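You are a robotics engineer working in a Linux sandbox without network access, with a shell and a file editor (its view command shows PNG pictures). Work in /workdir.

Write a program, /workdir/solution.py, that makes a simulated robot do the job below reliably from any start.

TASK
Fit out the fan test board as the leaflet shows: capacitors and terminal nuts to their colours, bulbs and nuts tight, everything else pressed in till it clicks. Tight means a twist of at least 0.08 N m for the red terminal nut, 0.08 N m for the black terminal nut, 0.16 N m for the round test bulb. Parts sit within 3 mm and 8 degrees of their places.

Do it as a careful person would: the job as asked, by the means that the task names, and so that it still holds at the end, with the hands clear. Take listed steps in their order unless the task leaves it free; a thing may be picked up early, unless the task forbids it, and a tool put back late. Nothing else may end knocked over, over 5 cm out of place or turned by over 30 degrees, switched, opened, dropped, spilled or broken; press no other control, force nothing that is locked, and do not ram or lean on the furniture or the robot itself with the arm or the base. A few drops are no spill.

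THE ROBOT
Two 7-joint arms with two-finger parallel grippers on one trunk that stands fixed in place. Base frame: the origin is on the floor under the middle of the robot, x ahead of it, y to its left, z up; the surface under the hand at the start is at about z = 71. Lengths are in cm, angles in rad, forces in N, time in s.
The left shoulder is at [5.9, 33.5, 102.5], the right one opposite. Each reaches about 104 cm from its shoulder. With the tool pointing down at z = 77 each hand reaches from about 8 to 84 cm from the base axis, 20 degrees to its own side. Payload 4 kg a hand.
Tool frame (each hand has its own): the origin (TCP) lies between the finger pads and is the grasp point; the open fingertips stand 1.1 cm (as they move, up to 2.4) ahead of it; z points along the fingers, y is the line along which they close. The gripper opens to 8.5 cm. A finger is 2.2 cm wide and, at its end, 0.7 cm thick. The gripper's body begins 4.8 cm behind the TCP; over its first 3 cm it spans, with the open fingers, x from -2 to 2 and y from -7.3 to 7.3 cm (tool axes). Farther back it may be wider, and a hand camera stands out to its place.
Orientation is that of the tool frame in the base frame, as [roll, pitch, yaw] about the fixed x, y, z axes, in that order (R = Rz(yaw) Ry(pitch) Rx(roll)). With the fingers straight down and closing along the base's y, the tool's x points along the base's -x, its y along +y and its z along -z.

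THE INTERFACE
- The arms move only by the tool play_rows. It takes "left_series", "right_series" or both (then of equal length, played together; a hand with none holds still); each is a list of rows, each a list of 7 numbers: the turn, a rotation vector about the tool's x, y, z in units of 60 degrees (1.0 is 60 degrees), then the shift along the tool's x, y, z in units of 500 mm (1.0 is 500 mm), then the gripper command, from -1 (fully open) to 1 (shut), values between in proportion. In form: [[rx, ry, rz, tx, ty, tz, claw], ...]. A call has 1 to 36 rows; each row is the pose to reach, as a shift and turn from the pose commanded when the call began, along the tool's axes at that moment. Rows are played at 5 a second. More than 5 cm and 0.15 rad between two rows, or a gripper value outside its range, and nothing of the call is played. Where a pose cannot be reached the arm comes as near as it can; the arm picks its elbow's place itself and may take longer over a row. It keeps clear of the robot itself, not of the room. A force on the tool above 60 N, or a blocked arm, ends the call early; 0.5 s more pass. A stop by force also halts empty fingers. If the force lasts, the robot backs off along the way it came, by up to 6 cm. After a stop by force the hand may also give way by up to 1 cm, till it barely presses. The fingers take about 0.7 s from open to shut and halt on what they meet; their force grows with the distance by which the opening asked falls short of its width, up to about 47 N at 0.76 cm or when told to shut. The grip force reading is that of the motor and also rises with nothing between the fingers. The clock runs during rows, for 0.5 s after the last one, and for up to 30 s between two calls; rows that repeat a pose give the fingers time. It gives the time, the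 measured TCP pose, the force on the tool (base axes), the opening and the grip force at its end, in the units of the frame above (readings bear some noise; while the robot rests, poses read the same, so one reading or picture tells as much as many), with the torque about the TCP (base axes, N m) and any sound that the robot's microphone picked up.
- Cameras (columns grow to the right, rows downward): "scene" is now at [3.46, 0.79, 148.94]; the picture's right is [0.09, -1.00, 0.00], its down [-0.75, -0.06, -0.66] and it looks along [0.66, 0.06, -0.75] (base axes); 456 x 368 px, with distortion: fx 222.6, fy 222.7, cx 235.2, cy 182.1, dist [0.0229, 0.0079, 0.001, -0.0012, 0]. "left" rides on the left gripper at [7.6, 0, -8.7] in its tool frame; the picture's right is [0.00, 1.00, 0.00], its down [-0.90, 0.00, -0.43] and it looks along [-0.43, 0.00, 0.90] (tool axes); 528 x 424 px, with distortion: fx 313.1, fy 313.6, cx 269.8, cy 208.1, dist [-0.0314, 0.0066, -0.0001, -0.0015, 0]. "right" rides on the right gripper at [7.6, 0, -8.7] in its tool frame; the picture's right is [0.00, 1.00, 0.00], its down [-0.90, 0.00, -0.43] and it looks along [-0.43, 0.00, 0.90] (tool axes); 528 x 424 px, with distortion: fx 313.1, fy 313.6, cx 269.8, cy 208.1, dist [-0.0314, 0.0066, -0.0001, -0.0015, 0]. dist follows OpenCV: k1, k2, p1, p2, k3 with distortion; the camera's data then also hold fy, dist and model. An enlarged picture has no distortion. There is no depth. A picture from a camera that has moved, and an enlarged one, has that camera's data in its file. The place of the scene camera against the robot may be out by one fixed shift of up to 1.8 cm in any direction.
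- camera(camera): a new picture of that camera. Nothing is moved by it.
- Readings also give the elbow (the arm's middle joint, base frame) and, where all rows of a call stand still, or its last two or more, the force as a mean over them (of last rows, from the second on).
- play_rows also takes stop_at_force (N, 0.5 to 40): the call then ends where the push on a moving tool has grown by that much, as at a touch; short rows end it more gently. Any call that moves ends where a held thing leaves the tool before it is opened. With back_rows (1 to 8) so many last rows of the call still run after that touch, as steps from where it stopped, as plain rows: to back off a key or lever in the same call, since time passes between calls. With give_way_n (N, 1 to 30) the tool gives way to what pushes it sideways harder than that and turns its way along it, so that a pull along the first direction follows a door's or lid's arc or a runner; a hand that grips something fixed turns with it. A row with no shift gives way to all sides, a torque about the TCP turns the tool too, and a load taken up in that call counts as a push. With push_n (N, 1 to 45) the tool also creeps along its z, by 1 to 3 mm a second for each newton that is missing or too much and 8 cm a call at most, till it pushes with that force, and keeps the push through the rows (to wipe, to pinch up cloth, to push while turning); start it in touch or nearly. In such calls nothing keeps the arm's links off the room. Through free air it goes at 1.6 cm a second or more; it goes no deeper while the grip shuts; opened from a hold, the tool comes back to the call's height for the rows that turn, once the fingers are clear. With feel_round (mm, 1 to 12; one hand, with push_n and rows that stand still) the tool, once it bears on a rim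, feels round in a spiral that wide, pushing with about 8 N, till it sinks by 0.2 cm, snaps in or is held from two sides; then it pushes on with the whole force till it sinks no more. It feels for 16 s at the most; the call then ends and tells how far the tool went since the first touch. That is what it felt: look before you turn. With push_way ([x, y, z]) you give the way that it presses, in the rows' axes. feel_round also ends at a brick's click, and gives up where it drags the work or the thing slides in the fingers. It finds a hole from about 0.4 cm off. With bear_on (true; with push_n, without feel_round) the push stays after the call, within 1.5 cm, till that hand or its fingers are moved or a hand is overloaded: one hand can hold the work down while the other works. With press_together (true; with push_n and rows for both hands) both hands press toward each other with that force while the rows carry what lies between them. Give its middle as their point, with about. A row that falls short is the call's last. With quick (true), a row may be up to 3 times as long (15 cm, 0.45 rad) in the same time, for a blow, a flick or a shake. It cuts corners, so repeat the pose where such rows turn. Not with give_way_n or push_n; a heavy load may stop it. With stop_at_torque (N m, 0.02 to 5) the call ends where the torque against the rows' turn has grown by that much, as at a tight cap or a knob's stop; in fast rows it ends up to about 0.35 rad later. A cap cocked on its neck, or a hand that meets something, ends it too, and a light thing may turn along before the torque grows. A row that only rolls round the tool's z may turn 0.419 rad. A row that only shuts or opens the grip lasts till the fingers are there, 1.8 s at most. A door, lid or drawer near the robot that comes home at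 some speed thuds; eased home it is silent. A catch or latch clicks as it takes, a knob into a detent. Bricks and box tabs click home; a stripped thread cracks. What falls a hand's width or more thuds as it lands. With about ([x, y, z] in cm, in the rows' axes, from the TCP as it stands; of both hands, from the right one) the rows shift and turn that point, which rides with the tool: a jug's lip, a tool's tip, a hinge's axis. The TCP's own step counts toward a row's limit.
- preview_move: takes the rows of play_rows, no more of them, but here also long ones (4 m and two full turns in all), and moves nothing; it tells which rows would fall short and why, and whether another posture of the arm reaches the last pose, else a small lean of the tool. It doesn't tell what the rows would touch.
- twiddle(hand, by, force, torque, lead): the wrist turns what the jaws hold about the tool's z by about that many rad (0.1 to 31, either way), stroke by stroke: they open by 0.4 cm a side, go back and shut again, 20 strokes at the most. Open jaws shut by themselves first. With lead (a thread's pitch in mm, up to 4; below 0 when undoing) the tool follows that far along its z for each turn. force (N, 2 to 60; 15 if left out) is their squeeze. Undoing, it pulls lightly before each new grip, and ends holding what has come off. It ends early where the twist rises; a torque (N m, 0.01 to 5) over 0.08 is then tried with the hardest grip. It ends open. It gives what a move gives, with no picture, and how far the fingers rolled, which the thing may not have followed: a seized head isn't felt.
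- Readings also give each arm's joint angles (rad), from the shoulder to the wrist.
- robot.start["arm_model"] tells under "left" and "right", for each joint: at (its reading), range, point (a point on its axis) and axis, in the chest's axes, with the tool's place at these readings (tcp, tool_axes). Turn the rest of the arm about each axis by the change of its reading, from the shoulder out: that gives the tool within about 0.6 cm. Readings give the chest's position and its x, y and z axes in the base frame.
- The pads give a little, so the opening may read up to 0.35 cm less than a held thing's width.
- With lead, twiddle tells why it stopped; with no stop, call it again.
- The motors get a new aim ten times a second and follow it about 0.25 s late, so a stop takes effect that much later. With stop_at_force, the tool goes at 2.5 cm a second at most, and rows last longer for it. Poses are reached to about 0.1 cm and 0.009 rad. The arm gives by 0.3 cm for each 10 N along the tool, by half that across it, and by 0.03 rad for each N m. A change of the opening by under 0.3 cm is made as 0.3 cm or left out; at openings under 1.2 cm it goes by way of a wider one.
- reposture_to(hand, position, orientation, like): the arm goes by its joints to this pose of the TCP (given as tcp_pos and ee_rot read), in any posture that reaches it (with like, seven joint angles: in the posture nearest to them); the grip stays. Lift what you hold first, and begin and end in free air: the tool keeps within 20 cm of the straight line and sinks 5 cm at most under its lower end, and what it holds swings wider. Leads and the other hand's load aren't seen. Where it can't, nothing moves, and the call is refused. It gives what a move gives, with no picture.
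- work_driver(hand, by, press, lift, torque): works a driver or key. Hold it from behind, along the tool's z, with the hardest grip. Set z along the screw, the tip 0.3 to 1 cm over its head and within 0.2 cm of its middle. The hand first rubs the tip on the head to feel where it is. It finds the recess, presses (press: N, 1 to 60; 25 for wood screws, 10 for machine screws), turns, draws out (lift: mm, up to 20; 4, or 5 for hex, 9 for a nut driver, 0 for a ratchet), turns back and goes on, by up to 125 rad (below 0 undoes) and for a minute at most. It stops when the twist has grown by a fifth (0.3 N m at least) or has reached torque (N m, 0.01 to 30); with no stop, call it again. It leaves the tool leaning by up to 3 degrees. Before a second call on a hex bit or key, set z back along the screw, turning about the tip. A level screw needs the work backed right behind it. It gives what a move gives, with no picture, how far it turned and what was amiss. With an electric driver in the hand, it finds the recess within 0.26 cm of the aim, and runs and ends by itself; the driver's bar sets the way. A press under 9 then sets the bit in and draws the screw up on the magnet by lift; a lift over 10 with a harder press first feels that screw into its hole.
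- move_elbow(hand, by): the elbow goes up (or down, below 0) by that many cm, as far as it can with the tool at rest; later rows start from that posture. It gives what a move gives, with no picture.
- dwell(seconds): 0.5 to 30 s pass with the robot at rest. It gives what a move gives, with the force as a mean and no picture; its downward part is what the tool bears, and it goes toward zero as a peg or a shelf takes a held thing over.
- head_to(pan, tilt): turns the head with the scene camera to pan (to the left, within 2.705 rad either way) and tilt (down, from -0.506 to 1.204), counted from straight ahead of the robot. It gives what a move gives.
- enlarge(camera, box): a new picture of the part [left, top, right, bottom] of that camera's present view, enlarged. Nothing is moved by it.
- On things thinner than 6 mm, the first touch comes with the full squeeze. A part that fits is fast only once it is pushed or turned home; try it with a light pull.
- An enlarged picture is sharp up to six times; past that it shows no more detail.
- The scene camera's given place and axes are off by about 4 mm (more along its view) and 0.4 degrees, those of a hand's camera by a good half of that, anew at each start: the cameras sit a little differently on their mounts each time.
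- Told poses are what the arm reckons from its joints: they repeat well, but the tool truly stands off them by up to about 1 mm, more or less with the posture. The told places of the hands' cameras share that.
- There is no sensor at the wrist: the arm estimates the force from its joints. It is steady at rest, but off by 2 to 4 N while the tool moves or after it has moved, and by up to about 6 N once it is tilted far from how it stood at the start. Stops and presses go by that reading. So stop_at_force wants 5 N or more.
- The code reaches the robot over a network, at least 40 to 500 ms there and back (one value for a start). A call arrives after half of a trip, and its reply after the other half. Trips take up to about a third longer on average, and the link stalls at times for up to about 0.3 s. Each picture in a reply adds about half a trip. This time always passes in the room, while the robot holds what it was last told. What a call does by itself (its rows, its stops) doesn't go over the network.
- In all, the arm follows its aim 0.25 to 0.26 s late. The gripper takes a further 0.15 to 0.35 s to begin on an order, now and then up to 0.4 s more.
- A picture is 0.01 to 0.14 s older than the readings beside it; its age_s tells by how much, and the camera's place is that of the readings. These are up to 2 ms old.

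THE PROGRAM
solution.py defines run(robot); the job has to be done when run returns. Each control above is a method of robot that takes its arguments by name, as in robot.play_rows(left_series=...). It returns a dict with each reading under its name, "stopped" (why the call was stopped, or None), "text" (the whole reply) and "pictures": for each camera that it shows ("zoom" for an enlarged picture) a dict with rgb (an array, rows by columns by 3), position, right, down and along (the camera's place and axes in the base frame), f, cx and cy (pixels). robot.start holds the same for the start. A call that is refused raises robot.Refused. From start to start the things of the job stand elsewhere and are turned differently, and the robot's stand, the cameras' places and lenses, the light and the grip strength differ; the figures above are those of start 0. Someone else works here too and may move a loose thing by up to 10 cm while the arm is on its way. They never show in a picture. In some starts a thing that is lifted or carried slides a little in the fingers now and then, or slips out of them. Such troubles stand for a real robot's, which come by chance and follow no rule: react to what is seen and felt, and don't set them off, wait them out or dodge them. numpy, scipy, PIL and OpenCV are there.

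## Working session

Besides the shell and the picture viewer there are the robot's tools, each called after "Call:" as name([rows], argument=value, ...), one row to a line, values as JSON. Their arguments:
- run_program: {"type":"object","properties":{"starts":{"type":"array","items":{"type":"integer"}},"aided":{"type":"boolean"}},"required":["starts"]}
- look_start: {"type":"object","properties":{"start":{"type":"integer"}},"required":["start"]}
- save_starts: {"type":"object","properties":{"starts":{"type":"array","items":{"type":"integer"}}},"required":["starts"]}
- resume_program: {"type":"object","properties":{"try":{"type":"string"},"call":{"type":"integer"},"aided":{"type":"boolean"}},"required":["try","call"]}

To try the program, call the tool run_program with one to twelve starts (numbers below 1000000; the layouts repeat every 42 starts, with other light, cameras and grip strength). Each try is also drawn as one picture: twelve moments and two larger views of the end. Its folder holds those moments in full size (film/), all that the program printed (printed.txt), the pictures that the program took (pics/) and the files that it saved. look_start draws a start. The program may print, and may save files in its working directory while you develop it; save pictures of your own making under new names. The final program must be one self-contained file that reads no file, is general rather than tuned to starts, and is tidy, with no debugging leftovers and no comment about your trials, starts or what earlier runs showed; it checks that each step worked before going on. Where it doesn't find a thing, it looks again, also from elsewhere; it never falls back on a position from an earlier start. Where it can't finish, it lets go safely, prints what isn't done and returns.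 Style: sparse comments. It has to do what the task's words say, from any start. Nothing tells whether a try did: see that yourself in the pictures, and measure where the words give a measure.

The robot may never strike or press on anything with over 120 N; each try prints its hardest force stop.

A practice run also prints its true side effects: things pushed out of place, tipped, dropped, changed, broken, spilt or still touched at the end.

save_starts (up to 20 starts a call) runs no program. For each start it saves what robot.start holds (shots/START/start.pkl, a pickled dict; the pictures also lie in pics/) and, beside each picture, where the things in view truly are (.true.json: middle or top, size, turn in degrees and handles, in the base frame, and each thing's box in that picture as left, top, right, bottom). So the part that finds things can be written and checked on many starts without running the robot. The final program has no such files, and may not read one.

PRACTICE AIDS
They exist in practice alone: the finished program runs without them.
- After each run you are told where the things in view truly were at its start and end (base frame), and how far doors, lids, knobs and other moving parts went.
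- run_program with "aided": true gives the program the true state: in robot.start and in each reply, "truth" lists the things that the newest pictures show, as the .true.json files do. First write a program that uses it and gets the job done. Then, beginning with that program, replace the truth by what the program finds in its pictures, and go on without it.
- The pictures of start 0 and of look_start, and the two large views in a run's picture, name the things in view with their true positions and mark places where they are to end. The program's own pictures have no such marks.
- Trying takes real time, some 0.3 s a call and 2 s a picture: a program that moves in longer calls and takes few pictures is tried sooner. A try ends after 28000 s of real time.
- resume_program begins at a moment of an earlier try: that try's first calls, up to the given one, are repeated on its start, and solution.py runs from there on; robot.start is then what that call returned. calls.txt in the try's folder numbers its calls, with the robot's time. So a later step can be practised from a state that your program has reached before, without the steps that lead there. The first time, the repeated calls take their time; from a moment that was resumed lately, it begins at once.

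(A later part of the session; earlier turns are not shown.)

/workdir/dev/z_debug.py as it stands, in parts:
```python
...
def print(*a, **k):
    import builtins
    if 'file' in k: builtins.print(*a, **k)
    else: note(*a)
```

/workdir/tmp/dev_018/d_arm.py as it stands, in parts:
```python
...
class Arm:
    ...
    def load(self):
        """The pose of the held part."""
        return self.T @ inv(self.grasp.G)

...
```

```bash
cd /workdir; sed -n 1,330p dev/g_job.py
```

```text
# ---------------------------------------------------------------- the job

# Per side, from the board's middle: where the camera stands, what it looks at, and how the hand is turned.
SURVEY = {"right": [((-20, -30, 32), (-9, -30), 0), ((-4, -42, 32), (-7, -32), 0), ((3, -40, 32), (11, -32), 0),
                    ((-8, -32, 32), (11, -30), 0), ((1, -20, 32), (10, -28), 0), ((1, -26, 32), (-7, -28), 0),
                    ((-12, -12, 32), (-11, -18), 0), ((-8, -8, 32), (0, 0), 70), ((-3, -2, 19), (-1, -6), 85),
                    ((-8, -2, 32), (0, 0), -70), ((-3, -8, 19), (-1, -4), -85)],
          "left": [((-20, 30, 32), (-9, 30), 0), ((-4, 42, 32), (-7, 32), 0), ((-4, 38, 32), (6, 32), 0),
                   ((2, 22, 32), (5, 30), 0), ((1, 26, 32), (-7, 28), 0), ((-10, 24, 32), (4, 30), 0),
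                   ((-12, 12, 32), (-11, 18), 0), ((-8, 8, 32), (0, 0), -70), ((-3, -2, 19), (-1, 2), -85),
                   ((-8, 2, 32), (0, 0), 70), ((-3, 4, 19), (-1, 0), 85)]}
STOCK = {"right": list(KINDS)[:8], "left": list(KINDS)[8:]}


def squeeze(kind, width):
    """The opening to ask for: shut, but gentle on glass."""
    return width - 0.6 if kind.name == "bulb" and width > 4 else 0.0


def on_table(T):
    """The board's pose, level and standing on the table."""
    return pose(frame(EZ, T[:3, 1]), (*T[:2, 3], TABLE_HEIGHT + BOARD_HEIGHT))


def swivel(T, axis, by, sink=0.0, step=0.12):
    """Poses that turn the tool clockwise about an upright axis and lower it by sink."""
    n, pivot = int(abs(by) / step) + 1, pose(None, axis)
    return [pivot @ pose(about(EZ, -by * k / n), -EZ * sink * k / n) @ inv(pivot) @ T for k in range(1, n + 1)]


class Fitter:
    def __init__(self, robot):
        readings = dict(robot.start)
        self.robot, self.jobs = robot, jobs()
        self.arms = [Arm(robot, side, readings) for side in ("left", "right")]
        self.bench = Bench([job.kind.name for job in self.jobs])

    def other(self, arm):
        return self.arms[self.arms[0] is arm]

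    def go(self, arm, goal, relief, opening=None, needed=True):
        """Takes an arm to the goal, with the other one out of its way unless that holds a part."""
        if not self.other(arm).part:
            self.other(arm).park(relief)
        if opening is not None:
            arm.rise(relief)
            arm.opening = opening
        if not arm.travel(goal, relief) and needed:
            raise Setback(f"the {arm.side} arm does not reach its goal")

    def view_from(self, arm, eye, target, relief, roll=0):
        self.go(arm, arm.viewpoint(eye, target, relief, roll), relief, needed=False)
        return arm.view()

    # ------------------------------------------------------------ finding things

    def find_board(self):
        """Finds the board roughly with the head's camera."""
        picture, (pan, tilt) = self.robot.start["pictures"]["scene"], self.robot.start["head pan, tilt"]
        best = 0, None
        for aside in (0, 0.3, -0.3, 0.6, -0.6):
            found = locate(BOARD, "plate", on_table(shift(62, 0)), [View(picture)], 24, 12)
            best = max(best, found, key=lambda f: f[0])
            note('board', found[0], found[1][:3, 3])  #D
            if best[0] > 0.15:
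                break
            for arm in self.arms:
                arm.move(moved(arm.T, arm.rest[:3, 3] - arm.T[:3, 3]))
            self.robot.head_to(pan=pan + aside, tilt=tilt)
            picture = self.robot.camera(camera="scene")["pictures"]["scene"]
        if best[0] < 0.08:
            raise Setback("the board is not to be found")
        self.bench.board = self.bench.origin = on_table(best[1])

    def calibrate(self, arm, views):
        """Fits the board together with the error of the camera's mount, and takes the plate as a grey card."""
        before = views[0].T
        board = locate(BOARD, "plate", self.bench.board, [views[k] for k in (6, 7, 9)], 4, 6)[1]
        for spans in ((0.8, 0.6, 0.45, 0.3), (0.3, 0.2, 0.15, 0.1)):
            board = fit(BOARD, on_table(board), views, spans, belief((1, 1, 0.02), (0.001, 0.001, 0.1)), every=2,
                        mount=belief(0.3, 0.004))
        arm.mount = arm.mount @ inv(before) @ views[0].T
        plate = apply(board, BOARD.skin[BOARD.skin[:, 6] == COLOURS.index("plate"), :3])
        light = np.log(np.vstack([v.colours(plate[v.clear(plate, [])]) for v in views]) + 1)
        arm.balance = np.exp((-0.045, 0, 0.043) - np.median(light - light.mean(1, keepdims=True), 0))
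        for view in views:
            view.rgb *= np.float32(arm.balance)
        self.bench.board = self.bench.origin = on_table(board)
        note('calib', arm.side, (inv(before) @ views[0].T)[:3, 3], rotvec((inv(before) @ views[0].T)[:3, :3]) / DEG, board[:3, 3], eul(board), judge(BOARD, board, views))  #D

    def survey(self, arm):
        bench, relief = self.bench, Relief(self.bench)
        views = [self.view_from(arm, apply(bench.origin, np.array(eye)),
                                apply(bench.origin, np.array([*target, -BOARD_HEIGHT])), relief, roll)
                 for eye, target, roll in SURVEY[arm.side]]
        self.calibrate(arm, views)
        beside = bench.origin @ shift(-6.3, 30.5 * arm.link.side, MAT_HEIGHT - BOARD_HEIGHT)
        bench.mats[arm.side] = locate(MATS[arm.side], "mat", beside, views[:6], 6, 12, [(BOARD, bench.board)])[1]
        bench.sort_out(views, bench.origin[:3, 3] + (0, 24 * arm.link.side, 0), 26, STOCK[arm.side], False)
        note('found', *[f'{p.kind.name[:5]}{p.centre.round(1)}{p.score:.2f}' if p.T is not None else p.kind.name + ' MISSING' for p in bench.parts if p.kind.name in STOCK[arm.side]])  #D
        snap('survey', views[:7], bench.things())  #D

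    def take_stock(self):
        if restore(self): return  #D
        self.find_board()
        for arm in reversed(self.arms):
            self.survey(arm)

    def inspect(self, spot, radius):
        """Looks at a patch of the bench from four sides and brings what is known of it up to date."""
        bench, relief = self.bench, Relief(self.bench)
        spot = np.array([*spot[:2], bench.table])
        arm = self.arms[int(spot[1] < 0)]
        arm.rise(relief)
        arm.opening = 8.5
        views = [self.view_from(arm, spot + (x, y, 22 + radius), spot, relief)
                 for x, y in ((-13, 0), (-3, -10), (4, 0), (-3, 10))]
        bench.sort_out(views, spot, radius, KINDS, True)
        note('inspect', spot, 'missing', [p.kind.name for p in bench.parts if p.T is None and p.bay is None])  #D
        snap('inspect', views, bench.things())  #D

    def seek(self, part):
        """Looks for a missing part all over the bench, first where it is likeliest."""
        near = part.last_seen
        if near is None:
            near = apply(self.bench.origin, np.array([0, 28 if part.kind.name in STOCK["left"] else -28, 0]))
        spots = [apply(self.bench.origin, np.array([x, y, 0])) for x in (-11, 7) for y in (-38, -19, 0, 19, 38)]
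        for spot in sorted(spots, key=lambda s: np.linalg.norm(s - near)):
            self.inspect(spot, 13)
            if any(p.kind is part.kind for p in self.bench.loose()):
                return
        raise Missing(f"no {part.kind.name} is to be found")

    def check_grasp(self, arm, margin=1.3):
        """Measures how the part sits in the fingers; tells whether that is much as it was taken to be."""
        kind, others, believed = arm.part.kind, self.bench.things(), arm.load
        view = arm.view(apply(believed, kind.shape.middle), kind.shape.reach + 0.7)
        T = fit_held(kind, believed, arm.T, arm.width, view, others, margin)
        score = judge(kind.shape, T, [view], others, kind.colour)
        note('  in hand', score, RATIO[0], (apply(T, kind.shape.middle) - apply(believed, kind.shape.middle)) @ arm.T[:3, :3], (rotvec(T[:3, :3] @ believed[:3, :3].T) @ arm.T[:3, :3] / DEG).round(1))  #D
        snap('hand', [view], [(kind.shape, T)], others)  #D
        if score < 0.12:
            return True
        arm.grasp = Grasps(inv(T) @ arm.T, arm.grasp.width, arm.grasp.flaw)
        return np.all(np.less(kind.differ(believed, T), (0.3, 0.1)))

    def check_board(self, arm, job, radius):
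        """Measures where the board is, around the job's place and as this camera sees it."""
        bench = self.bench
        held = [(arm.part.shape, arm.load)] if arm.part else []
        view = arm.view(apply(bench.board @ job.seat, job.depth * EZ), radius, held)
        others = bench.things()[1:]
        board = fit(BOARD, on_table(bench.board), [view], (0.7, 0.5, 0.35) * (radius > 5) + CLOSE_UP,
                    belief((1, 1, 0.04), (0.002, 0.002, 0.02)), others, play=0.005)
        score = judge(BOARD, board, [view], others)
        note('  board', score, (board @ job.seat - bench.board @ job.seat)[:3, 3], eul(board)[2])  #D
        snap('board', [view], [(BOARD, board), *held], others)  #D
        if score > 0.15:
            bench.board = board
        elif radius > 5:
            self.find_board_again(arm)

    def find_board_again(self, arm):
        bench, relief, before = self.bench, Relief(self.bench), self.bench.board
        views = [self.view_from(arm, before[:3, 3] + (-8, y, 36), before[:3, 3], relief) for y in (-6, 6)]
        score, board = locate(BOARD, "plate", on_table(before), views, 13, 30, bench.things()[1:])
        note('  board again', score, board[:3, 3], eul(board))  #D
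        if score > 0.15:
            bench.board = on_table(board)
        raise Setback("the board was not where it had been")

    def check_seat(self, arm, job):
        """Makes sure that a part left in its place stands there; gives how far it is from home."""
        bench, kind, part = self.bench, job.kind, job.part
        self.check_board(arm, job, 8)
        home, others = bench.board @ job.seat, bench.things(part)
        view = arm.view(apply(home, kind.shape.middle), kind.shape.reach + 1.5)
        T = max((fit(kind.shape, moved(home, z * EZ), [view], (0.3,) + CLOSE_UP, belief((0.04, 0.04, 0.5), 0.02), others,
                     play=0.005) for z in np.arange(0, job.depth + 0.1, 0.4)), key=lambda T: merit(kind, T, view, others))
        score = judge(kind.shape, T, [view], others, kind.colour)
        note('  STANDS', kind.name, score, (inv(home) @ T)[:3, 3], eul(T))  #D
        snap('stands', [view], [(kind.shape, T)], others)  #D
        if score < 0.1:
            part.T, job.part = T, None
            part.lose()
            raise Setback(f"the {kind.name} is not in its place")
        return float(np.clip((inv(home) @ T)[2, 3], 0, job.depth))

    # ------------------------------------------------------------ moving parts

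    def shut(self, arm, part, grasp):
        """Closes the fingers on a part; tells whether they found its width."""
        arm.grip(squeeze(part.kind, grasp.width))
        if not -0.4 < arm.width - grasp.width < 0.3:
            note('  BAD WIDTH', arm.width, grasp.width)  #D
            arm.grip(max(arm.width, grasp.width) + 0.6)
            part.bad_holds.append(grasp)
            return False
        arm.part, arm.grasp, arm.planned, part.held = part, grasp, grasp, True
        return True

    def let_go(self, arm, slack=0.4):
        arm.part = None
        arm.grip(arm.width + 2 * slack)

    def draw_out(self, arm):
        arm.move(moved(arm.T, 2.2 * straight_up(arm.T)), 0.6)

    def reach_down(self, arm, goal, relief):
        """Brings the open fingers down round a part; tells whether nothing was in their way."""
        near = moved(goal, 1.8 * straight_up(goal))
        self.go(arm, moved(near, EZ * max(0.8, relief.lift(near, arm.cloud(), 0.7))), relief)
        return arm.creep(near) and arm.creep(goal, 0.3)

    def pick(self, part, step):
        """Takes a part, unless a close look shows it so far off that the step has to be planned anew."""
        arm, kind, relief, others = step.arm, part.kind, Relief(self.bench), self.bench.things(part)
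        opening, watch = step.grasp.width + 2 * step.slack, step.T @ step.grasp.G @ shift(z=-5.5)
        self.go(arm, moved(watch, EZ * relief.lift(watch, hand_cloud(float(step.grasp.width), 0.5))), relief, opening)
        view = arm.view(part.centre, kind.shape.reach + 2)
        T = fit(kind.shape, step.T, [view], (0.45, 0.35, 0.3) + CLOSE_UP, belief((0.5, 0.5, 0.07), (0.07, 0.07, 0.3)),
                others, play=0.005)
        T = right_way_round(kind, T, view, others)
        note('  sees', judge(kind.shape, T, [view], others, kind.colour), np.round(kind.differ(step.T, T), 2))  #D
        snap('pick', [view], [(kind.shape, T)], others)  #D
        if judge(kind.shape, T, [view], others, kind.colour) < max(0.1, DOUBTFUL / (1 + part.setbacks)):
            part.lose()
            raise Setback(f"the {kind.name} is not where it was")
        part.T = T
        if np.any(np.greater(kind.differ(step.T, T), np.array([0.35, 0.12]) * (0.3 + 1.4 * step.slack))):
            return
        if not (self.reach_down(arm, T @ step.grasp.G, relief) and self.shut(arm, part, step.grasp)):
            self.draw_out(arm)
            part.bad_holds.append(step.grasp)
            part.lose()
            raise Setback(f"the fingers missed the {kind.name}")
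        arm.grasp = Grasps(step.grasp.G @ shift(*(inv(T @ step.grasp.G) @ arm.T)[:3, 3] * (1, 0, 1)),
                           step.grasp.width, step.grasp.flaw)
        self.draw_out(arm)
        arm.rise(Relief(self.bench))
        self.check_grasp(arm)

    def hand_over(self, giver, step, planner):
        taker, part, relief = step.arm, giver.part, planner.relief
        spot = planner.meeting(giver, giver.grasp, taker, step.grasp)
        if spot is None:
            part.bad_holds.append(step.grasp)
            raise Setback("the hands cannot meet")
        self.go(giver, spot @ giver.grasp.G, relief)
        if not self.check_grasp(giver):
            return
        self.go(taker, giver.load @ step.grasp.G @ shift(z=-13), relief, step.grasp.width + 0.9)
        taker.move(giver.load @ step.grasp.G @ shift(z=-5), 2, stop_at_force=10)
        view = taker.view(apply(giver.load, part.shape.middle), part.shape.reach + 1.5, [giver.blind])
        T = fit(part.shape, giver.load, [view], (0.3,) + CLOSE_UP, belief((0.15, 0.15, 0.07), 0.015, view.T[:3, :3]),
                play=0.005)
        note('  taker sees', judge(part.shape, T, [view], (), part.kind.colour), (apply(T, part.shape.middle) - apply(giver.load, part.shape.middle)) @ taker.T[:3, :3])  #D
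        snap('taker', [view], [(part.shape, T)])  #D
        goal = (T if judge(part.shape, T, [view], (), part.kind.colour) > 0.2 else giver.load) @ step.grasp.G
        if not (taker.creep(goal @ shift(z=-2)) and taker.creep(goal, 0.3) and self.shut(taker, part, step.grasp)):
            taker.move(goal @ shift(z=-12), 1.5)
            taker.park(relief)
            part.bad_holds.append(step.grasp)
            raise Setback(f"the {taker.side} hand missed the {part.kind.name}")
        self.let_go(giver)
        giver.move(giver.T @ shift(z=-10), 1.2)
        giver.park(relief)
        self.check_grasp(taker)

    def set_down(self, arm, step, relief):
        part = arm.part
        self.go(arm, moved(step.T @ arm.grasp.G, 2.5 * EZ), relief)
        self.check_grasp(arm)
        if arm.creep(moved(step.T @ arm.grasp.G, 0.5 * EZ)):
            arm.creep(moved(step.T @ arm.grasp.G, -0.6 * EZ), 0.12, 6)
        part.T, part.held = moved(arm.load, EZ * (step.T - arm.load)[2, 3]), False
        self.let_go(arm, 0.5)
        self.draw_out(arm)

    def put_aside(self, arm):
        """Puts the held part down out of the way: in a proper rest if it can, else just as it hangs."""
        part = arm.part
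        planner = Planner(self.arms, self.bench, part, None)
        step = planner.aside(arm, arm.grasp)
        plan_note(None, step)  #D
        if step.action:
            return self.set_down(arm, step, planner.relief)
        goal = pose(FINGERS_DOWN, planner.clearing)
        self.go(arm, moved(goal, EZ * planner.relief.lift(goal, arm.cloud())), planner.relief)
        arm.creep(goal, 0.2, 6)
        part.T = arm.load
        part.lose()
        self.let_go(arm, 0.8)
        self.draw_out(arm)

    def nudge(self, part, planner):
        arm, start, way = planner.nudge()
        if arm is None:
            raise Setback(f"there is no way to take the {part.kind.name}")
        note(' > nudge', arm.side, start[:3, 3], way)  #D
        relief = Relief(self.bench)
        self.go(arm, moved(start, EZ * relief.lift(start, hand_cloud(0, 0.0))), relief, 0.0)
        if arm.creep(start, 0.3):
            arm.creep(moved(start, way), 0.2, 10)
            arm.move(moved(arm.T, -0.4 * unit(way)))
        part.T = moved(part.T, way)
        part.lose()

    # ------------------------------------------------------------ fitting parts

    def height(self, arm, job):
        """How far the held part's foot is above the rim of its place."""
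        return (inv(self.bench.board @ job.seat) @ arm.load)[2, 3] - job.depth

    def insert(self, arm, job, step, relief):
        """Starts the held part into its place; tells whether it stayed in the fingers as planned."""
        bench, seat = self.bench, inv(self.bench.board) @ step.T

        def over(height):
            return bench.board @ shift(z=job.depth + height) @ seat @ arm.grasp.G

        self.go(arm, over(2.5 + relief.lift(over(2.5), arm.cloud(), 0.7)), relief)
        if not self.check_grasp(arm):
            return False
        self.check_board(arm, job, 8)
        for attempt in range(3):
            if not arm.creep(over(0.8)):
                break
```

```bash
cd /workdir; sed -n 331,600p dev/g_job.py; cat dev/z_debug.py dev/mk.py dev/off.py dev/lib.py dev/lg.sh
```

```text
            if not self.check_grasp(arm, 1.03 if attempt else 1.3):
                arm.rise(relief)
                return False
            self.check_board(arm, job, 4.5)
            arm.move(over(0.45))
            arm.move(over(0.25))
            note('  aim', (arm.T - over(0.25))[:3, 3], gap(arm.T, over(0.25))[1] / DEG)  #D
            arm.creep(over(-job.depth - 0.2), 0.12)
            note('  TOUCH', job.kind.name, self.height(arm, job), 'of', job.depth, (arm.T - over(0))[:2, 3])  #D
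            if self.height(arm, job) > -job.entry:
                arm.push(10, [arm.T] * 5, feel_round=3 + attempt)
                arm.ease()
                note('  FELT', self.height(arm, job), (arm.T - over(0))[:2, 3])  #D
            if self.height(arm, job) < -job.entry:
                return True
            arm.move(moved(arm.T, 0.5 * EZ))
        raise Setback(f"the {job.kind.name} does not go in")

    def leave_in_place(self, arm, job):
        job.part = arm.part
        job.part.held, job.part.bay = False, job.seat
        self.let_go(arm, 0.35)
        self.draw_out(arm)

    def press_in(self, arm, job):
        """Presses the held part home as hard as the grip bears."""
        if not arm.clicked:
            arm.push(26, [arm.T] * 8)
            note('  PUSHED', job.kind.name, (inv(self.bench.board @ job.seat) @ arm.load)[:3, 3], arm.clicked)  #D
            arm.ease()
        if not arm.clicked:
            self.check_grasp(arm)
            if self.height(arm, job) > -job.entry or angle(arm.load[:3, 2], EZ) > 10 * DEG:
                raise Setback(f"the {job.kind.name} slid in the fingers")
        job.done = arm.clicked
        self.leave_in_place(arm, job)

    def thumb(self, job):
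        """Presses on the part's top with shut fingers till it clicks."""
        bench, shape = self.bench, job.kind.shape
        tilts = np.array([0, 15, -15, 30, -30])
        R = about(EY, tilts * DEG) @ FINGERS_DOWN
        edge = np.stack([0.9 * np.sign(-R[:, 2, 0].round(3)), 0 * tilts, fingertip(0) + 0 * tilts], 1)
        tips = Grasps(pose(R, shape.high[2] * EZ - np.einsum("nij,nj->ni", R, edge)), 0 * tilts, 0 * tilts)
        relief, poses = Relief(bench, job.part), job.seat @ pose(yaws(30 if job.kind.round else 90))
        costs = np.array([hold_costs(arm, relief, bench.board @ poses, tips, 47, 2.0, (0.0,))[0] for arm in self.arms])
        costs += [[[0.003 * gap(arm.T, bench.board @ job.seat)[0] + 0.1 * gap(arm.T, bench.board @ T @ tips.G[0])[1]]
                   for T in poses] for arm in self.arms]
        if not np.isfinite(costs.min()):
            raise Setback(f"no finger reaches the {job.kind.name}")
        side, turned, k = np.unravel_index(costs.argmin(), costs.shape)
        arm, home = self.arms[side], poses[turned] @ tips.G[k]
        self.go(arm, bench.board @ shift(z=job.depth + 4) @ home, Relief(bench), 4.0)
        proud = self.check_seat(arm, job)
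        arm.opening, arm.clicked = 0.0, False
        arm.creep(bench.board @ shift(z=proud + 0.6) @ home)
        arm.creep(bench.board @ shift(z=-0.5) @ home, 0.2)
        for force in (35, 45):
            if not arm.clicked:
                arm.push(force, [arm.T] * 8)
                note('  THUMB', job.kind.name, arm.side, tilts[k], force, (inv(bench.board) @ arm.T - home)[:3, 3], arm.clicked, arm.reading('contact_force'))  #D
        arm.ease()
        arm.opening = 0.0
        arm.move(bench.board @ shift(z=job.depth + 4) @ home, 1.5)
        if not arm.clicked:
            arm.grip(4.0)
            if self.check_seat(arm, job) > 0.12:
                raise Setback(f"the {job.kind.name} does not click")
        job.done = True

    def catch_thread(self, arm, job, relief):
        """Turns the held part under light pressure till a light pull no longer lifts it."""
        for _ in range(3):
            start = arm.T
            ahead = np.array(swivel(start, arm.load[:3, 3], 2.2))
            free = np.isfinite(relief.crowding(ahead, hand_cloud(float(arm.grasp.width), 0.35)))
            ahead = list(ahead[:max(4, np.argmin([*(free & (arm.link.solve(ahead)[1] < 0.9)), False]))])
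            arm.push(7, ahead)
            arm.ease()
            low = arm.T[2, 3]
            arm.move(moved(arm.T, 0.5 * EZ), 0.15)
            note('  THREAD', len(ahead) * 0.12, 'sank', start[2, 3] - low, 'rose', arm.T[2, 3] - low, arm.reading('contact_force'))  #D
            if arm.T[2, 3] - low < 0.2:
                arm.move(moved(arm.T, -0.4 * EZ), 0.2)
                return self.leave_in_place(arm, job)
            arm.move(moved(start, 0.3 * EZ))
            arm.creep(moved(start, -0.3 * EZ), 0.12)
        raise Setback(f"the thread of the {job.kind.name} does not catch")

    def take_to_turn(self, job, grasps, slack):
        """Puts open fingers round a threaded part; gives the arm, its grasp and how far a stroke may turn."""
        bench, relief = self.bench, Relief(self.bench, job.part)
        plans = [(*strokes(arm, relief, bench.board @ job.seat, grasps, slack), arm) for arm in self.arms]
        cost, grasp, first, last, arm = min(plans, key=lambda plan: plan[0] + 0.003 * gap(plan[4].T, bench.board)[0])
        if grasp is None:
            raise Setback(f"no hand can turn the {job.kind.name}")
        relief, hold = Relief(bench), job.seat @ pose(about(EZ, first)) @ grasp.G
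        self.go(arm, bench.board @ shift(z=5) @ hold, relief, grasp.width + 2 * slack)
        proud = self.check_seat(arm, job)
        note('  turn', arm.side, first, last, cost, round(angle(hold[:3, 2], -EZ) / DEG))  #D
        if not self.reach_down(arm, bench.board @ shift(z=proud) @ hold, relief):
            raise Setback(f"the fingers do not get round the {job.kind.name}")
        return arm, grasp, first - last

    def check_tight(self, arm, job, tight):
        """Lets go of a threaded part and makes sure that it has come tight all the way down."""
        arm.move(moved(arm.T, 5 * EZ), 1)
        if self.check_seat(arm, job) > 0.28 or not tight:
            raise Setback(f"the {job.kind.name} is not tight")
        job.done = True

    def tighten_nut(self, job):
        arm, _, _ = self.take_to_turn(job, centred(2.44, 1.55, [0]), 0.5)
        for _ in range(6):
            reply = arm.call("twiddle", hand=arm.side, by=20, lead=10 * job.pitch, torque=0.16)
            note('  TWIDDLE', reply['text'][:300].replace('\n', ' '), arm.T[2, 3])  #D
            tight = "torque asked" in reply["text"]
            if tight or reply["stopped"]:
                break
        arm.opening = arm.width
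        self.check_tight(arm, job, tight)

    def tighten_bulb(self, job):
        arm, grasp, sweep = self.take_to_turn(job, centred(4.5, 5.35, [0, 15, -15, 30, -30, 45, -45]), 0.4)
        axis, start, turned, stops = (self.bench.board @ job.seat)[:3, 3], arm.T, 0.0, 0
        while stops < 2 and turned < 30:
            arm.grip(squeeze(job.kind, grasp.width))
            before = arm.T
            why = arm.play(swivel(before, axis, sweep, sweep / (2 * np.pi) * job.pitch), stop_at_torque=0.35)
            done = (-rotvec(arm.T[:3, :3] @ before[:3, :3].T)[2] + 0.3) % (2 * np.pi) - 0.3
            turned, stops = turned + max(done, 0.5), stops + 1 if why and done < 0.6 else 0
            note('  STROKE', done, turned, arm.T[2, 3], arm.reading('moment'), arm.reading('contact_force'), arm.reading('grasp_force'))  #D
            arm.grip(grasp.width + 0.8)
            if stops < 2:
                arm.play(swivel(arm.T, axis, -done) + [moved(start, EZ * (arm.T - start)[2, 3])])
        self.check_tight(arm, job, stops >= 2)

    # ------------------------------------------------------------ the order of work

    def choose(self, job):
        """The part of the job's kind that is easiest to fit, and how to take it."""
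        bench = self.bench
        for part in bench.parts:
            if part.T is None and part.astray:
                part.astray = False
                self.inspect(part.last_seen, 13)
        if not any(p.kind is job.kind for p in bench.loose()):
            self.seek(next(p for p in bench.parts if p.kind is job.kind and p.bay is None))
        plans = [(p, Planner(self.arms, bench, p, job).from_rest(p.T)) for p in bench.loose() if p.kind is job.kind]
        return min(plans, key=lambda plan: plan[1].cost + plan[0].setbacks)

    def make_room(self, part, step, job):
        """For a part that is hard to take: what to move to a clearing first, if that is the better way."""
        shifted = Planner(self.arms, self.bench, part, job).to_clearing()
        ways = [(step.cost, part, step), (shifted.cost + 4.5, part, shifted)]
        for near in self.bench.loose():
            if near is not part and np.linalg.norm(near.centre - part.centre) < 8:
                shifted = Planner(self.arms, self.bench, near, job).to_clearing()
                freed = Planner(self.arms, self.bench, part, job, near).from_rest(part.T)
                ways.append((shifted.cost + freed.cost + 1.5, near, shifted))
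        note('  ways', [(round(float(c), 1), p.kind.name) for c, p, _ in ways])  #D
        return min(ways, key=lambda way: way[0])[1:]

    def fetch(self, job):
        part, step = self.choose(job)
        if step.cost > 6.5:
            part, step = self.make_room(part, step, job)
        plan_note(job, step)  #D
        if not step.action:
            return self.nudge(part, Planner(self.arms, self.bench, part, job))
        self.pick(part, step)
        if step.action == "shift" and part.held:
            self.put_aside(step.arm)

    def bring(self, job):
        """Takes a part of the job's kind to its place, a step at a time."""
        for _ in range(12):
            arm = next((arm for arm in self.arms if arm.part), None)
            if arm is None:
                self.fetch(job)
                continue
            planner = Planner(self.arms, self.bench, arm.part, job)
            step = planner.from_hand(arm) if arm.part.kind is job.kind else Step()
            plan_note(job, step)  #D
            arm.clicked = False
            if not step.action:
                arm.part.bad_holds.append(arm.grasp)
                self.put_aside(arm)
            elif step.action == "hand over":
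                self.hand_over(arm, step, planner)
            elif step.action == "set down":
                self.set_down(arm, step, planner.relief)
            elif self.insert(arm, job, step, planner.relief):
                return self.catch_thread(arm, job, planner.relief) if job.pitch else self.press_in(arm, job)
        raise Setback(f"the {job.kind.name} does not get to its place")

    def recover(self, job, afresh):
        """Gives up a part that has slipped out and gets the hands clear; afresh also puts a held part down."""
        for arm in self.arms:
            part, arm.part = arm.part, None
            if part:
                arm.grip(arm.opening)
                foot = (inv(self.bench.board @ job.seat) @ arm.load)[:3, 3]
                if arm.pinches:
                    arm.part = part
                elif part.kind is job.kind and np.hypot(*foot[:2]) < 0.6 and foot[2] < job.depth + 1:
                    job.part, part.bay, part.held = part, job.seat, False
                else:
                    part.T = arm.load
                    part.lose()
            arm.rise(Relief(self.bench))
        for arm in self.arms:
            if arm.part and afresh:
                part = arm.part
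                part.bad_holds.append(arm.grasp)
                self.put_aside(arm)
                if part.T is not None:
                    part.lose()

    def work(self, job):
        checkpoint(self, job)  #D
        finish = {"nut": self.tighten_nut, "bulb": self.tighten_bulb}.get(job.kind.family, self.thumb)
        for attempt in range(8):
            try:
                if job.part is None:
                    self.bring(job)
                if not job.done:
                    finish(job)
                return
            except Missing as setback:
                return print(setback)
            except Setback as setback:
                note('SETBACK', setback)  #D
                with contextlib.suppress(Setback):
                    self.recover(job, attempt % 2 == 1)

    def run(self):
        self.take_stock()
        for job in self.jobs:
            if skip(job): continue  #D
            self.work(job)
        checkpoint(self, None)  #D
        for arm in self.arms:
            arm.park(Relief(self.bench))
        for job in self.jobs:
            if not job.done:
                print("Not done:", job)


def run(robot):
    begin(robot)  #D
    Fitter(robot).run()


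# DEBUG
import os, pickle, sys, time, glob, traceback
np.set_printoptions(suppress=True, precision=2, linewidth=250)
STATE = dict(calls=0, time=0.0, snaps=0, log=None, robot=None)
def eul(T): return Rotation.from_matrix(T[:3, :3]).as_euler('xyz', degrees=True).round(1)
def note(*a):
    if STATE['log']:
        print(f"{STATE['time']:7.1f}", *[round(float(x), 2) if isinstance(x, (float, np.floating)) else x for x in a], file=STATE['log'], flush=True)
def begin(robot):
    STATE.update(log=open('log.txt', 'w'), calls_log=open('mycalls.txt', 'w'), robot=robot, time=robot.start['time'], t0=time.time())
    os.makedirs('dbg', exist_ok=True)
def called(arm, control, arguments, reply):
    STATE['time'] = reply.get('time', STATE['time'])
    if control in ('camera', 'enlarge'):
        STATE['truth'] = reply.get('truth'); return
    extra = {k: v for k, v in reply.items() if not k.startswith(('time', 'stopped', 'stops so far', 'text', 'pictures', 'truth', 'chest', 'head', 'left_', 'right_', 'left joints allow', 'right joints allow'))}
    args = {k: (len(v) if k.endswith('series') else np.round(v, 2).tolist() if not isinstance(v, str) else v) for k, v in arguments.items()}
    r = lambda n: reply.get(arm.side + '_' + n)
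    print(f"{STATE['time']:7.1f}", control, args, 'p', r('tcp_pos'), 'F', r('contact_force'), 'M', r('moment'), 'w', r('gripper_width'), r('grasp_force'), 'q', r('joint angles'), (reply['stopped'] or '')[:110], extra or '', file=STATE['calls_log'], flush=True)
    if (extra and extra != {'heard': 'snap'} and 'sank and bears' not in str(reply['stopped'])) or (reply['stopped'] and not any(w in reply['stopped'] for w in ('as much as was asked', 'sank and bears'))): note('    !', arm.side, control, (reply['stopped'] or '')[:110], extra or '')
def plan_note(job, step):
    if step.action:
        tool = None if step.T is None else step.T @ step.grasp.G
        note(' >', step.action, step.arm.side, round(float(step.cost), 1), 'w', step.grasp and float(step.grasp.width), '' if tool is None else (tool[:3, 3].round(1), 'tilt', round(angle(tool[:3, 2], -EZ) / DEG)), step.slack)
def snap(tag, views, items, others=None):
    for v in views:
        im = np.clip(v.rgb[..., ::-1], 0, 255).astype('u1').copy()
        for sh, T in items:
            if sh is LEAFLET: continue
            seen = open_edges(sh, T, v, in_line(sh, T, v, items if others is None else others), 1); P, M, role, _ = sh.contour(apply(inv(T), v.eye)); role = np.minimum(role, seen); seen = role > 0
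            for q, r in zip(v.project(apply(T, P[seen])), role[seen]):
                cv2.circle(im, (int(q[0] * 16), int(q[1] * 16)), 16 if len(views) == 1 else 8, [0, (255, 255, 0), (0, 255, 255), (0, 255, 0)][r], -1, cv2.LINE_AA, 4)
        STATE['snaps'] += 1
        name = f"dbg/{STATE['time']:06.1f}_{STATE['snaps']:03d}_{tag}"
        cv2.imwrite(name + '.jpg', im)
        if len(views) == 1 or tag == 'inspect':
            names = {id(k.shape): k.name for k in KINDS.values()}; names.update({id(BOARD): 'board', id(LEAFLET): 'leaflet', id(MATS['left']): 'left', id(MATS['right']): 'right'})
            blind = lambda s: names.get(id(s)) or next(round(w / 10, 1) for w in range(90) if hand_shape.cache_info() and abs(s.corners[0][:, 1].max() + w / 20) < 0.03)
            pickle.dump(dict(png=cv2.imencode('.jpg', np.clip(v.rgb, 0, 255).astype('u1'), [1, 97])[1], f=v.f, centre=v.centre, T=v.T, blinds=[(blind(s), T) for s, T in v.blinds], items=[(names[id(s)], T) for s, T in items], others=[(names[id(s)], T) for s, T in others or []], truth=STATE.get('truth')), open(name + '.pkl', 'wb'))
def dump(f):
    b = f.bench
    return dict(board=b.board, origin=b.origin, mats=b.mats, parts=[(p.T, p.bay, p.last_seen, p.setbacks) for p in b.parts], jobs=[(None if j.part is None else b.parts.index(j.part), j.done) for j in f.jobs], arms=[(a.mount, a.balance, a.opening, a.lens | dict(rgb=a.lens['rgb'].shape)) for a in f.arms], job=None, time=STATE['time'])
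def checkpoint(f, job):
    k = (f.jobs + [None]).index(job)
    note('=====', k, job, 'cpu', round(time.process_time()), 'real', round(time.time() - STATE['t0']))
    pickle.dump(dump(f), open(f'dbg/state{k:02d}.pkl', 'wb'))
def restore(f):
    if not CFG.get('state') or f.robot.start['time'] < 1: return False
    d, b = pickle.load(open(CFG['state'], 'rb')), f.bench
    b.board, b.origin, b.mats = d['board'], d['origin'], d['mats']
    for p, v in zip(b.parts, d['parts']): p.T, p.bay, p.last_seen, p.setbacks = v
    for j, (k, done) in zip(f.jobs, d['jobs']): j.part, j.done = None if k is None else b.parts[k], done
    for a, v in zip(f.arms, d['arms']): a.mount, a.balance, a.opening = v[:3]
    return True
def skip(job):
    only = CFG.get('only', {}).get(int(round(STATE['robot'].start['left_tcp_pos'][0] * 100)))
    return job.done or (only is not None and not any(w in job.kind.name for w in only.split()))
_run = run
def run(robot):
    try: _run(robot)
    except Exception: note(traceback.format_exc()); print('CRASH', traceback.format_exc()[-300:])
    note('END cpu', round(time.process_time()), 'real', round(time.time() - STATE['t0']))
def print(*a, **k):
    import builtins
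    if 'file' in k: builtins.print(*a, **k)
    else: note(*a)
#!/usr/bin/env python3
"""mk.py [final] [start=kinds ...] [state=path]"""
import sys,re,pickle,py_compile
src=''.join(open(f'/workdir/dev/{f}.py').read() for f in 'a_geom b_models c_vision d_arm e_bench f_plan g_job'.split())
if 'final' in sys.argv:
    src=''.join(l for l in src.splitlines(True) if not l.rstrip().endswith('#D'))
    src=re.sub(r'\n{4,}','\n\n\n',src)
else:
    cfg={'only':{}}
    for a in sys.argv[1:]:
        k,v=a.split('=')
        if k.isdigit(): cfg['only'][int(round(pickle.load(open(f'/workdir/shots/{k}/start.pkl','rb'))['left_tcp_pos'][0]*100))]=v.replace(',',' ')
        else: cfg[k]=v
    src+=open('/workdir/dev/z_debug.py').read()+f'CFG = {cfg!r}\n'
open('/workdir/solution.py','w').write(src); py_compile.compile('/workdir/solution.py',doraise=True); print(len(src.splitlines()),'lines')
"""offline Fitter from a state file: F=fitter(start,'runs/.../stateNN.pkl')"""
import os; os.environ['PARTS']='a_geom b_models c_vision d_arm e_bench f_plan g_job'
exec(open('/workdir/dev/lib.py').read())
def note(*a): print(*a)
class FakeRobot:
    Refused=KeyError
    def __init__(s,k): s.start=pickle.load(open(f'/workdir/shots/{k%42}/start.pkl','rb'))
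def fitter(k,path):
    f=Fitter(FakeRobot(k)); d,b=pickle.load(open(path,'rb')),f.bench
    b.board,b.origin,b.mats=d['board'],d['origin'],d['mats']
    for p,v in zip(b.parts,d['parts']): p.T,p.bay,p.last_seen,p.setbacks=v
    for j,(k,done) in zip(f.jobs,d['jobs']): j.part,j.done=None if k is None else b.parts[k],done
    return f
SH={k.name:k.shape for k in KINDS.values()}; SH.update(board=BOARD,leaflet=LEAFLET,**MATS)
def saved(path):
    d=pickle.load(open(path,'rb')); v=View.__new__(View); v.f,v.centre,v.T=d['f'],d['centre'],d['T']; v.rgb=np.float32(cv2.imdecode(d['png'],1)); v.size=np.array(v.rgb.shape[1::-1])
    v.blinds=[(SH[s] if isinstance(s,str) else hand_shape(s),T) for s,T in d['blinds']]
    return v,d['items'],[(SH[s],T) for s,T in d['others']]
import sys; sys.path.insert(0,'/workdir/dev')
import os
for _f in os.environ.get('PARTS','a_geom b_models c_vision d_arm e_bench f_plan').split():
    exec(compile(open(f'/workdir/dev/{_f}.py').read(),_f,'exec'))
from mont import mont
from ds import load
import time,pickle
def draw(v,items,sc=1,crop=None,others=(),cols=None):
    im=np.clip(v.rgb[...,::-1],0,255).astype('u1'); o=np.zeros(2)
    if crop is not None:
        c,r=crop; u=v.project(np.array(c)); px=int(r*v.f/np.linalg.norm(c-v.eye)); o=np.round(u-px); im=cv2.warpAffine(im,np.float32([[1,0,-o[0]],[0,1,-o[1]]]),(2*px,2*px)); sc=sc/(2*px)
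    im=cv2.resize(im,None,fx=sc,fy=sc,interpolation=cv2.INTER_CUBIC).copy()
    for k,(sh,T) in enumerate(items):
        seen=open_edges(sh,T,v,in_line(sh,T,v,others),1); P,M,role,_=sh.contour(apply(inv(T),v.eye))
        for q,r in zip(v.project(apply(T,P[seen]))-o,role[seen]):
            cv2.circle(im,(int((q[0]+.5)*sc*16-8),int((q[1]+.5)*sc*16-8)),14,cols[k] if cols else [0,(255,255,0),(0,255,255),(0,255,0)][r],-1,cv2.LINE_AA,4)
    return im
def eul(T): return Rotation.from_matrix(T[:3,:3]).as_euler('xyz',degrees=True).round(1)
np.set_printoptions(suppress=True,precision=2,linewidth=170)
def calibrated(k,zoom=False):
    D=load(k); B=shift(*D['B'][:2],75.5); BS=board_shape(); out={}
    for side in('right','left'):
        vs=[View(w['pics'][0]) for w in D['views'] if w['side']==side]; T0=vs[0].T
        T=fit(BS,B,vs,(.5,.4,.3,.2,.15,.1),belief((1,1,.05),(.002,.002,.1)),mount=belief(.2,.004),every=2)
        E=inv(T0)@vs[0].T
        cols=[]
        for v in vs:
            P=apply(T,BS.skin[BS.skin[:,6]==COLOURS.index('plate'),:3]); uv=v.project(P); cols.append(v.sample(uv[v.shows(uv)&(uv[:,1]<250)]) if (v.shows(uv)&(uv[:,1]<250)).any() else np.zeros((0,3)))
        c=np.median(np.log(np.vstack(cols)+1)-np.log(np.vstack(cols)+1).mean(1,keepdims=True),0); bal=np.exp(np.array([-0.045,0,0.043])-c)
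        out[side]=[]
        for w in D['views']:
            if w['side']==side:
                for p in (w['pics'][1:] if zoom else w['pics'][:1]):
                    out[side].append(View(p,told_pose(p)@E,bal,[(hand_shape(8.5),w['T'])] if 'hand_shape' in globals() else []))
        out[side+'B']=T
    return D,out
NAMES={'white rocker module':'rocker','cream regulator module':'regulator','black regulator knob':'knob','red neon lens':'lens','porcelain fuse carrier':'fuse','black shorting link':'link','red terminal nut':'red nut','black terminal nut':'black nut','round test bulb':'bulb',**{c+' test capacitor':c+' capacitor' for c in RING_COLOURS}}
ALL=[n for n in KINDS for _ in range(dict(rocker=4,fuse=3,link=2,bulb=2).get(n,1))]
#!/bin/bash
# lg.sh folder [from] [to]
grep -v "found\|calib\| board 0\.[3-6]\| aim \|Not done\|{'stops so far': [0-9]*}$\|play_rows  {'heard': 'snap', 'stops\|STROKE" /workdir/runs/$1/log.txt | awk -v a=${2:-0} -v b=${3:-99999} '$1>=a && $1<=b' | awk '!($2=="in" && $5<1.25 && $4>0.2)' | sed 's/array(//g; s/  */ /g' | cut -c1-${W:-125}
```

```bash
cd /workdir; cat tmp/u4.py; sed -i 's/seen=open_edges(sh,T,v,in_line(sh,T,v,others),1); P,M,role,_=sh.contour(apply(inv(T),v.eye))/seen=open_edges(sh,T,v,in_line(sh,T,v,others),1); P,M,role,_=sh.contour(apply(inv(T),v.eye)); role=np.minimum(role,seen); seen=role>0/' dev/lib.py; ls tmp | head -100; ls runs | tail -20; du -sh runs; df -h /workdir | tail -1; cat tmp/raw.py dev/mont.py
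```

```text
# labelled in-hand set: (path, kind, true pose)
exec(open('/workdir/dev/off.py').read())
import glob
out=[]
for run in sorted(glob.glob('runs/018_start*')):
    groups=[]
    for p in sorted(glob.glob(run+'/dbg/*_hand.pkl')):
        t=float(p.split('/')[-1][:6])
        if run.endswith('t9') and 580<t<760 or run.endswith('t17') and t>520 or run.endswith('t0') and 340<t<450: continue
        d=pickle.load(open(p,'rb')); name,T=d['items'][0]; k=KINDS[name]; c=apply(T,k.shape.middle); tool=d['blinds'][0][1]; w=d['blinds'][0][0]
        th=min(d['truth'],key=lambda t:np.linalg.norm(np.array(t['centre'])-c)) if d['truth'] else None
        e=np.linalg.norm(np.array(th['centre'])-c) if th else 9
        mount=inv(tool)@d['T']; G=inv(tool)@T
        key=(name,tuple(mount[:3,3].round(2)))
        if not groups or groups[-1][0][0]!=key or abs(groups[-1][0][1]-w)>0.3 or t-groups[-1][-1][6]>22 and name!='bulb' or t-groups[-1][-1][6]>60: groups.append([])
        groups[-1].append((key,w,p,tool,G,e,t))
    for g in groups:
        k=KINDS[g[0][0][0]]; good=[x for x in g if x[5]<0.24 or x[5]>2]
        if not good: print('nogood',g[0][2][5:],k.name); continue
        ref=good[0] if good[0][5]>2 else min(good,key=lambda x:x[5])
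        for x in g:
            d=k.differ(x[4],ref[4]); ok=d[0]<0.15 and d[1]<0.07 or k.name=='bulb'
            out.append((x[2],k.name,x[3]@(x[4] if ok else ref[4]),x[3],x[1]))
            if not ok: print('fixed',x[2][9:],k.name,np.round(d,2))
pickle.dump(out,open('data/hands.pkl','wb')); print(len(out))
a.png
b.png
col.py
dev_015
dev_018
exp.py
exp1.py
hand.py
held.py
mb.py
mh.py
mp.py
o1.txt
o2.txt
raw.py
res.pkl
solution_015.py
surv.py
t1.py
t10.py
t11.py
t12.py
t13.py
t14.py
t15.py
t16.py
t17.py
t2.py
t3.py
t4.py
t5.py
t6.py
t7.py
t8.py
t9.py
u1.py
u2.py
u3.py
u4.py
015_start14
015_start19
015_start2
015_start8
015_start9
016_start14
017_start14
017_start9
018_start0
018_start1
018_start14
018_start15
018_start16
018_start17
018_start3
018_start5
018_start7
018_start9
019_start1
019_start7
1.9G	runs
/dev/vda        252G  4.0G   78G   5% /
import sys,pickle,cv2,numpy as np,os
cols=int(sys.argv[1]); sc=float(sys.argv[2]); ims=[]
for f in sys.argv[3:]:
    d=pickle.load(open(f,'rb')); im=cv2.imdecode(d['png'],1)[...,::-1].copy(); im=cv2.resize(im,None,fx=sc,fy=sc,interpolation=cv2.INTER_CUBIC)
    cv2.putText(im,os.path.basename(f)[:6],(4,14),0,.5,(0,255,255),1); ims.append(im)
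while len(ims)%cols: ims.append(ims[0]*0)
cv2.imwrite('/workdir/tmp/a.png',np.vstack([np.hstack(ims[k:k+cols]) for k in range(0,len(ims),cols)]))
import sys, cv2, numpy as np
def mont(ims, cols, out='/workdir/tmp/a.png', scale=1.0, labels=None):
    ims=[cv2.resize(i,None,fx=scale,fy=scale,interpolation=cv2.INTER_CUBIC if scale>1 else cv2.INTER_AREA) if scale!=1 else i.copy() for i in ims]
    H=max(i.shape[0] for i in ims); W=max(i.shape[1] for i in ims)
    rows=-(-len(ims)//cols)
    g=np.zeros((rows*H,cols*W,3),'u1')
    for k,i in enumerate(ims):
        y,x=k//cols*H,k%cols*W
        g[y:y+i.shape[0],x:x+i.shape[1]]=i
        if labels: cv2.putText(g,str(labels[k]),(x+3,y+14),0,0.45,(0,255,255),1,cv2.LINE_AA)
    cv2.imwrite(out,g)
if __name__=='__main__':
    cols=int(sys.argv[1]); sc=float(sys.argv[2]); fs=sys.argv[3:]
    mont([cv2.imread(f) for f in fs],cols,scale=sc,labels=[f.split('/')[-1][:-4] for f in fs])
```

```bash
cd /workdir; cat > tmp/v0.py <<'E'
import pickle,collections
H=pickle.load(open('data/hands.pkl','rb'))
print(collections.Counter(h[1] for h in H))
import sys
sel=[h[0] for h in H][::6][:30]
open('tmp/sel.txt','w').write(' '.join(sel))
E
python3 tmp/v0.py; python3 tmp/raw.py 6 0.5 $(cat tmp/sel.txt)
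```

```text
Counter({'link': 32, 'fuse': 29, 'bulb': 23, 'white capacitor': 17, 'rocker': 16, 'lens': 15, 'green capacitor': 14, 'yellow capacitor': 13, 'blue capacitor': 10, 'red nut': 8, 'knob': 4, 'regulator': 3, 'black nut': 3})
```

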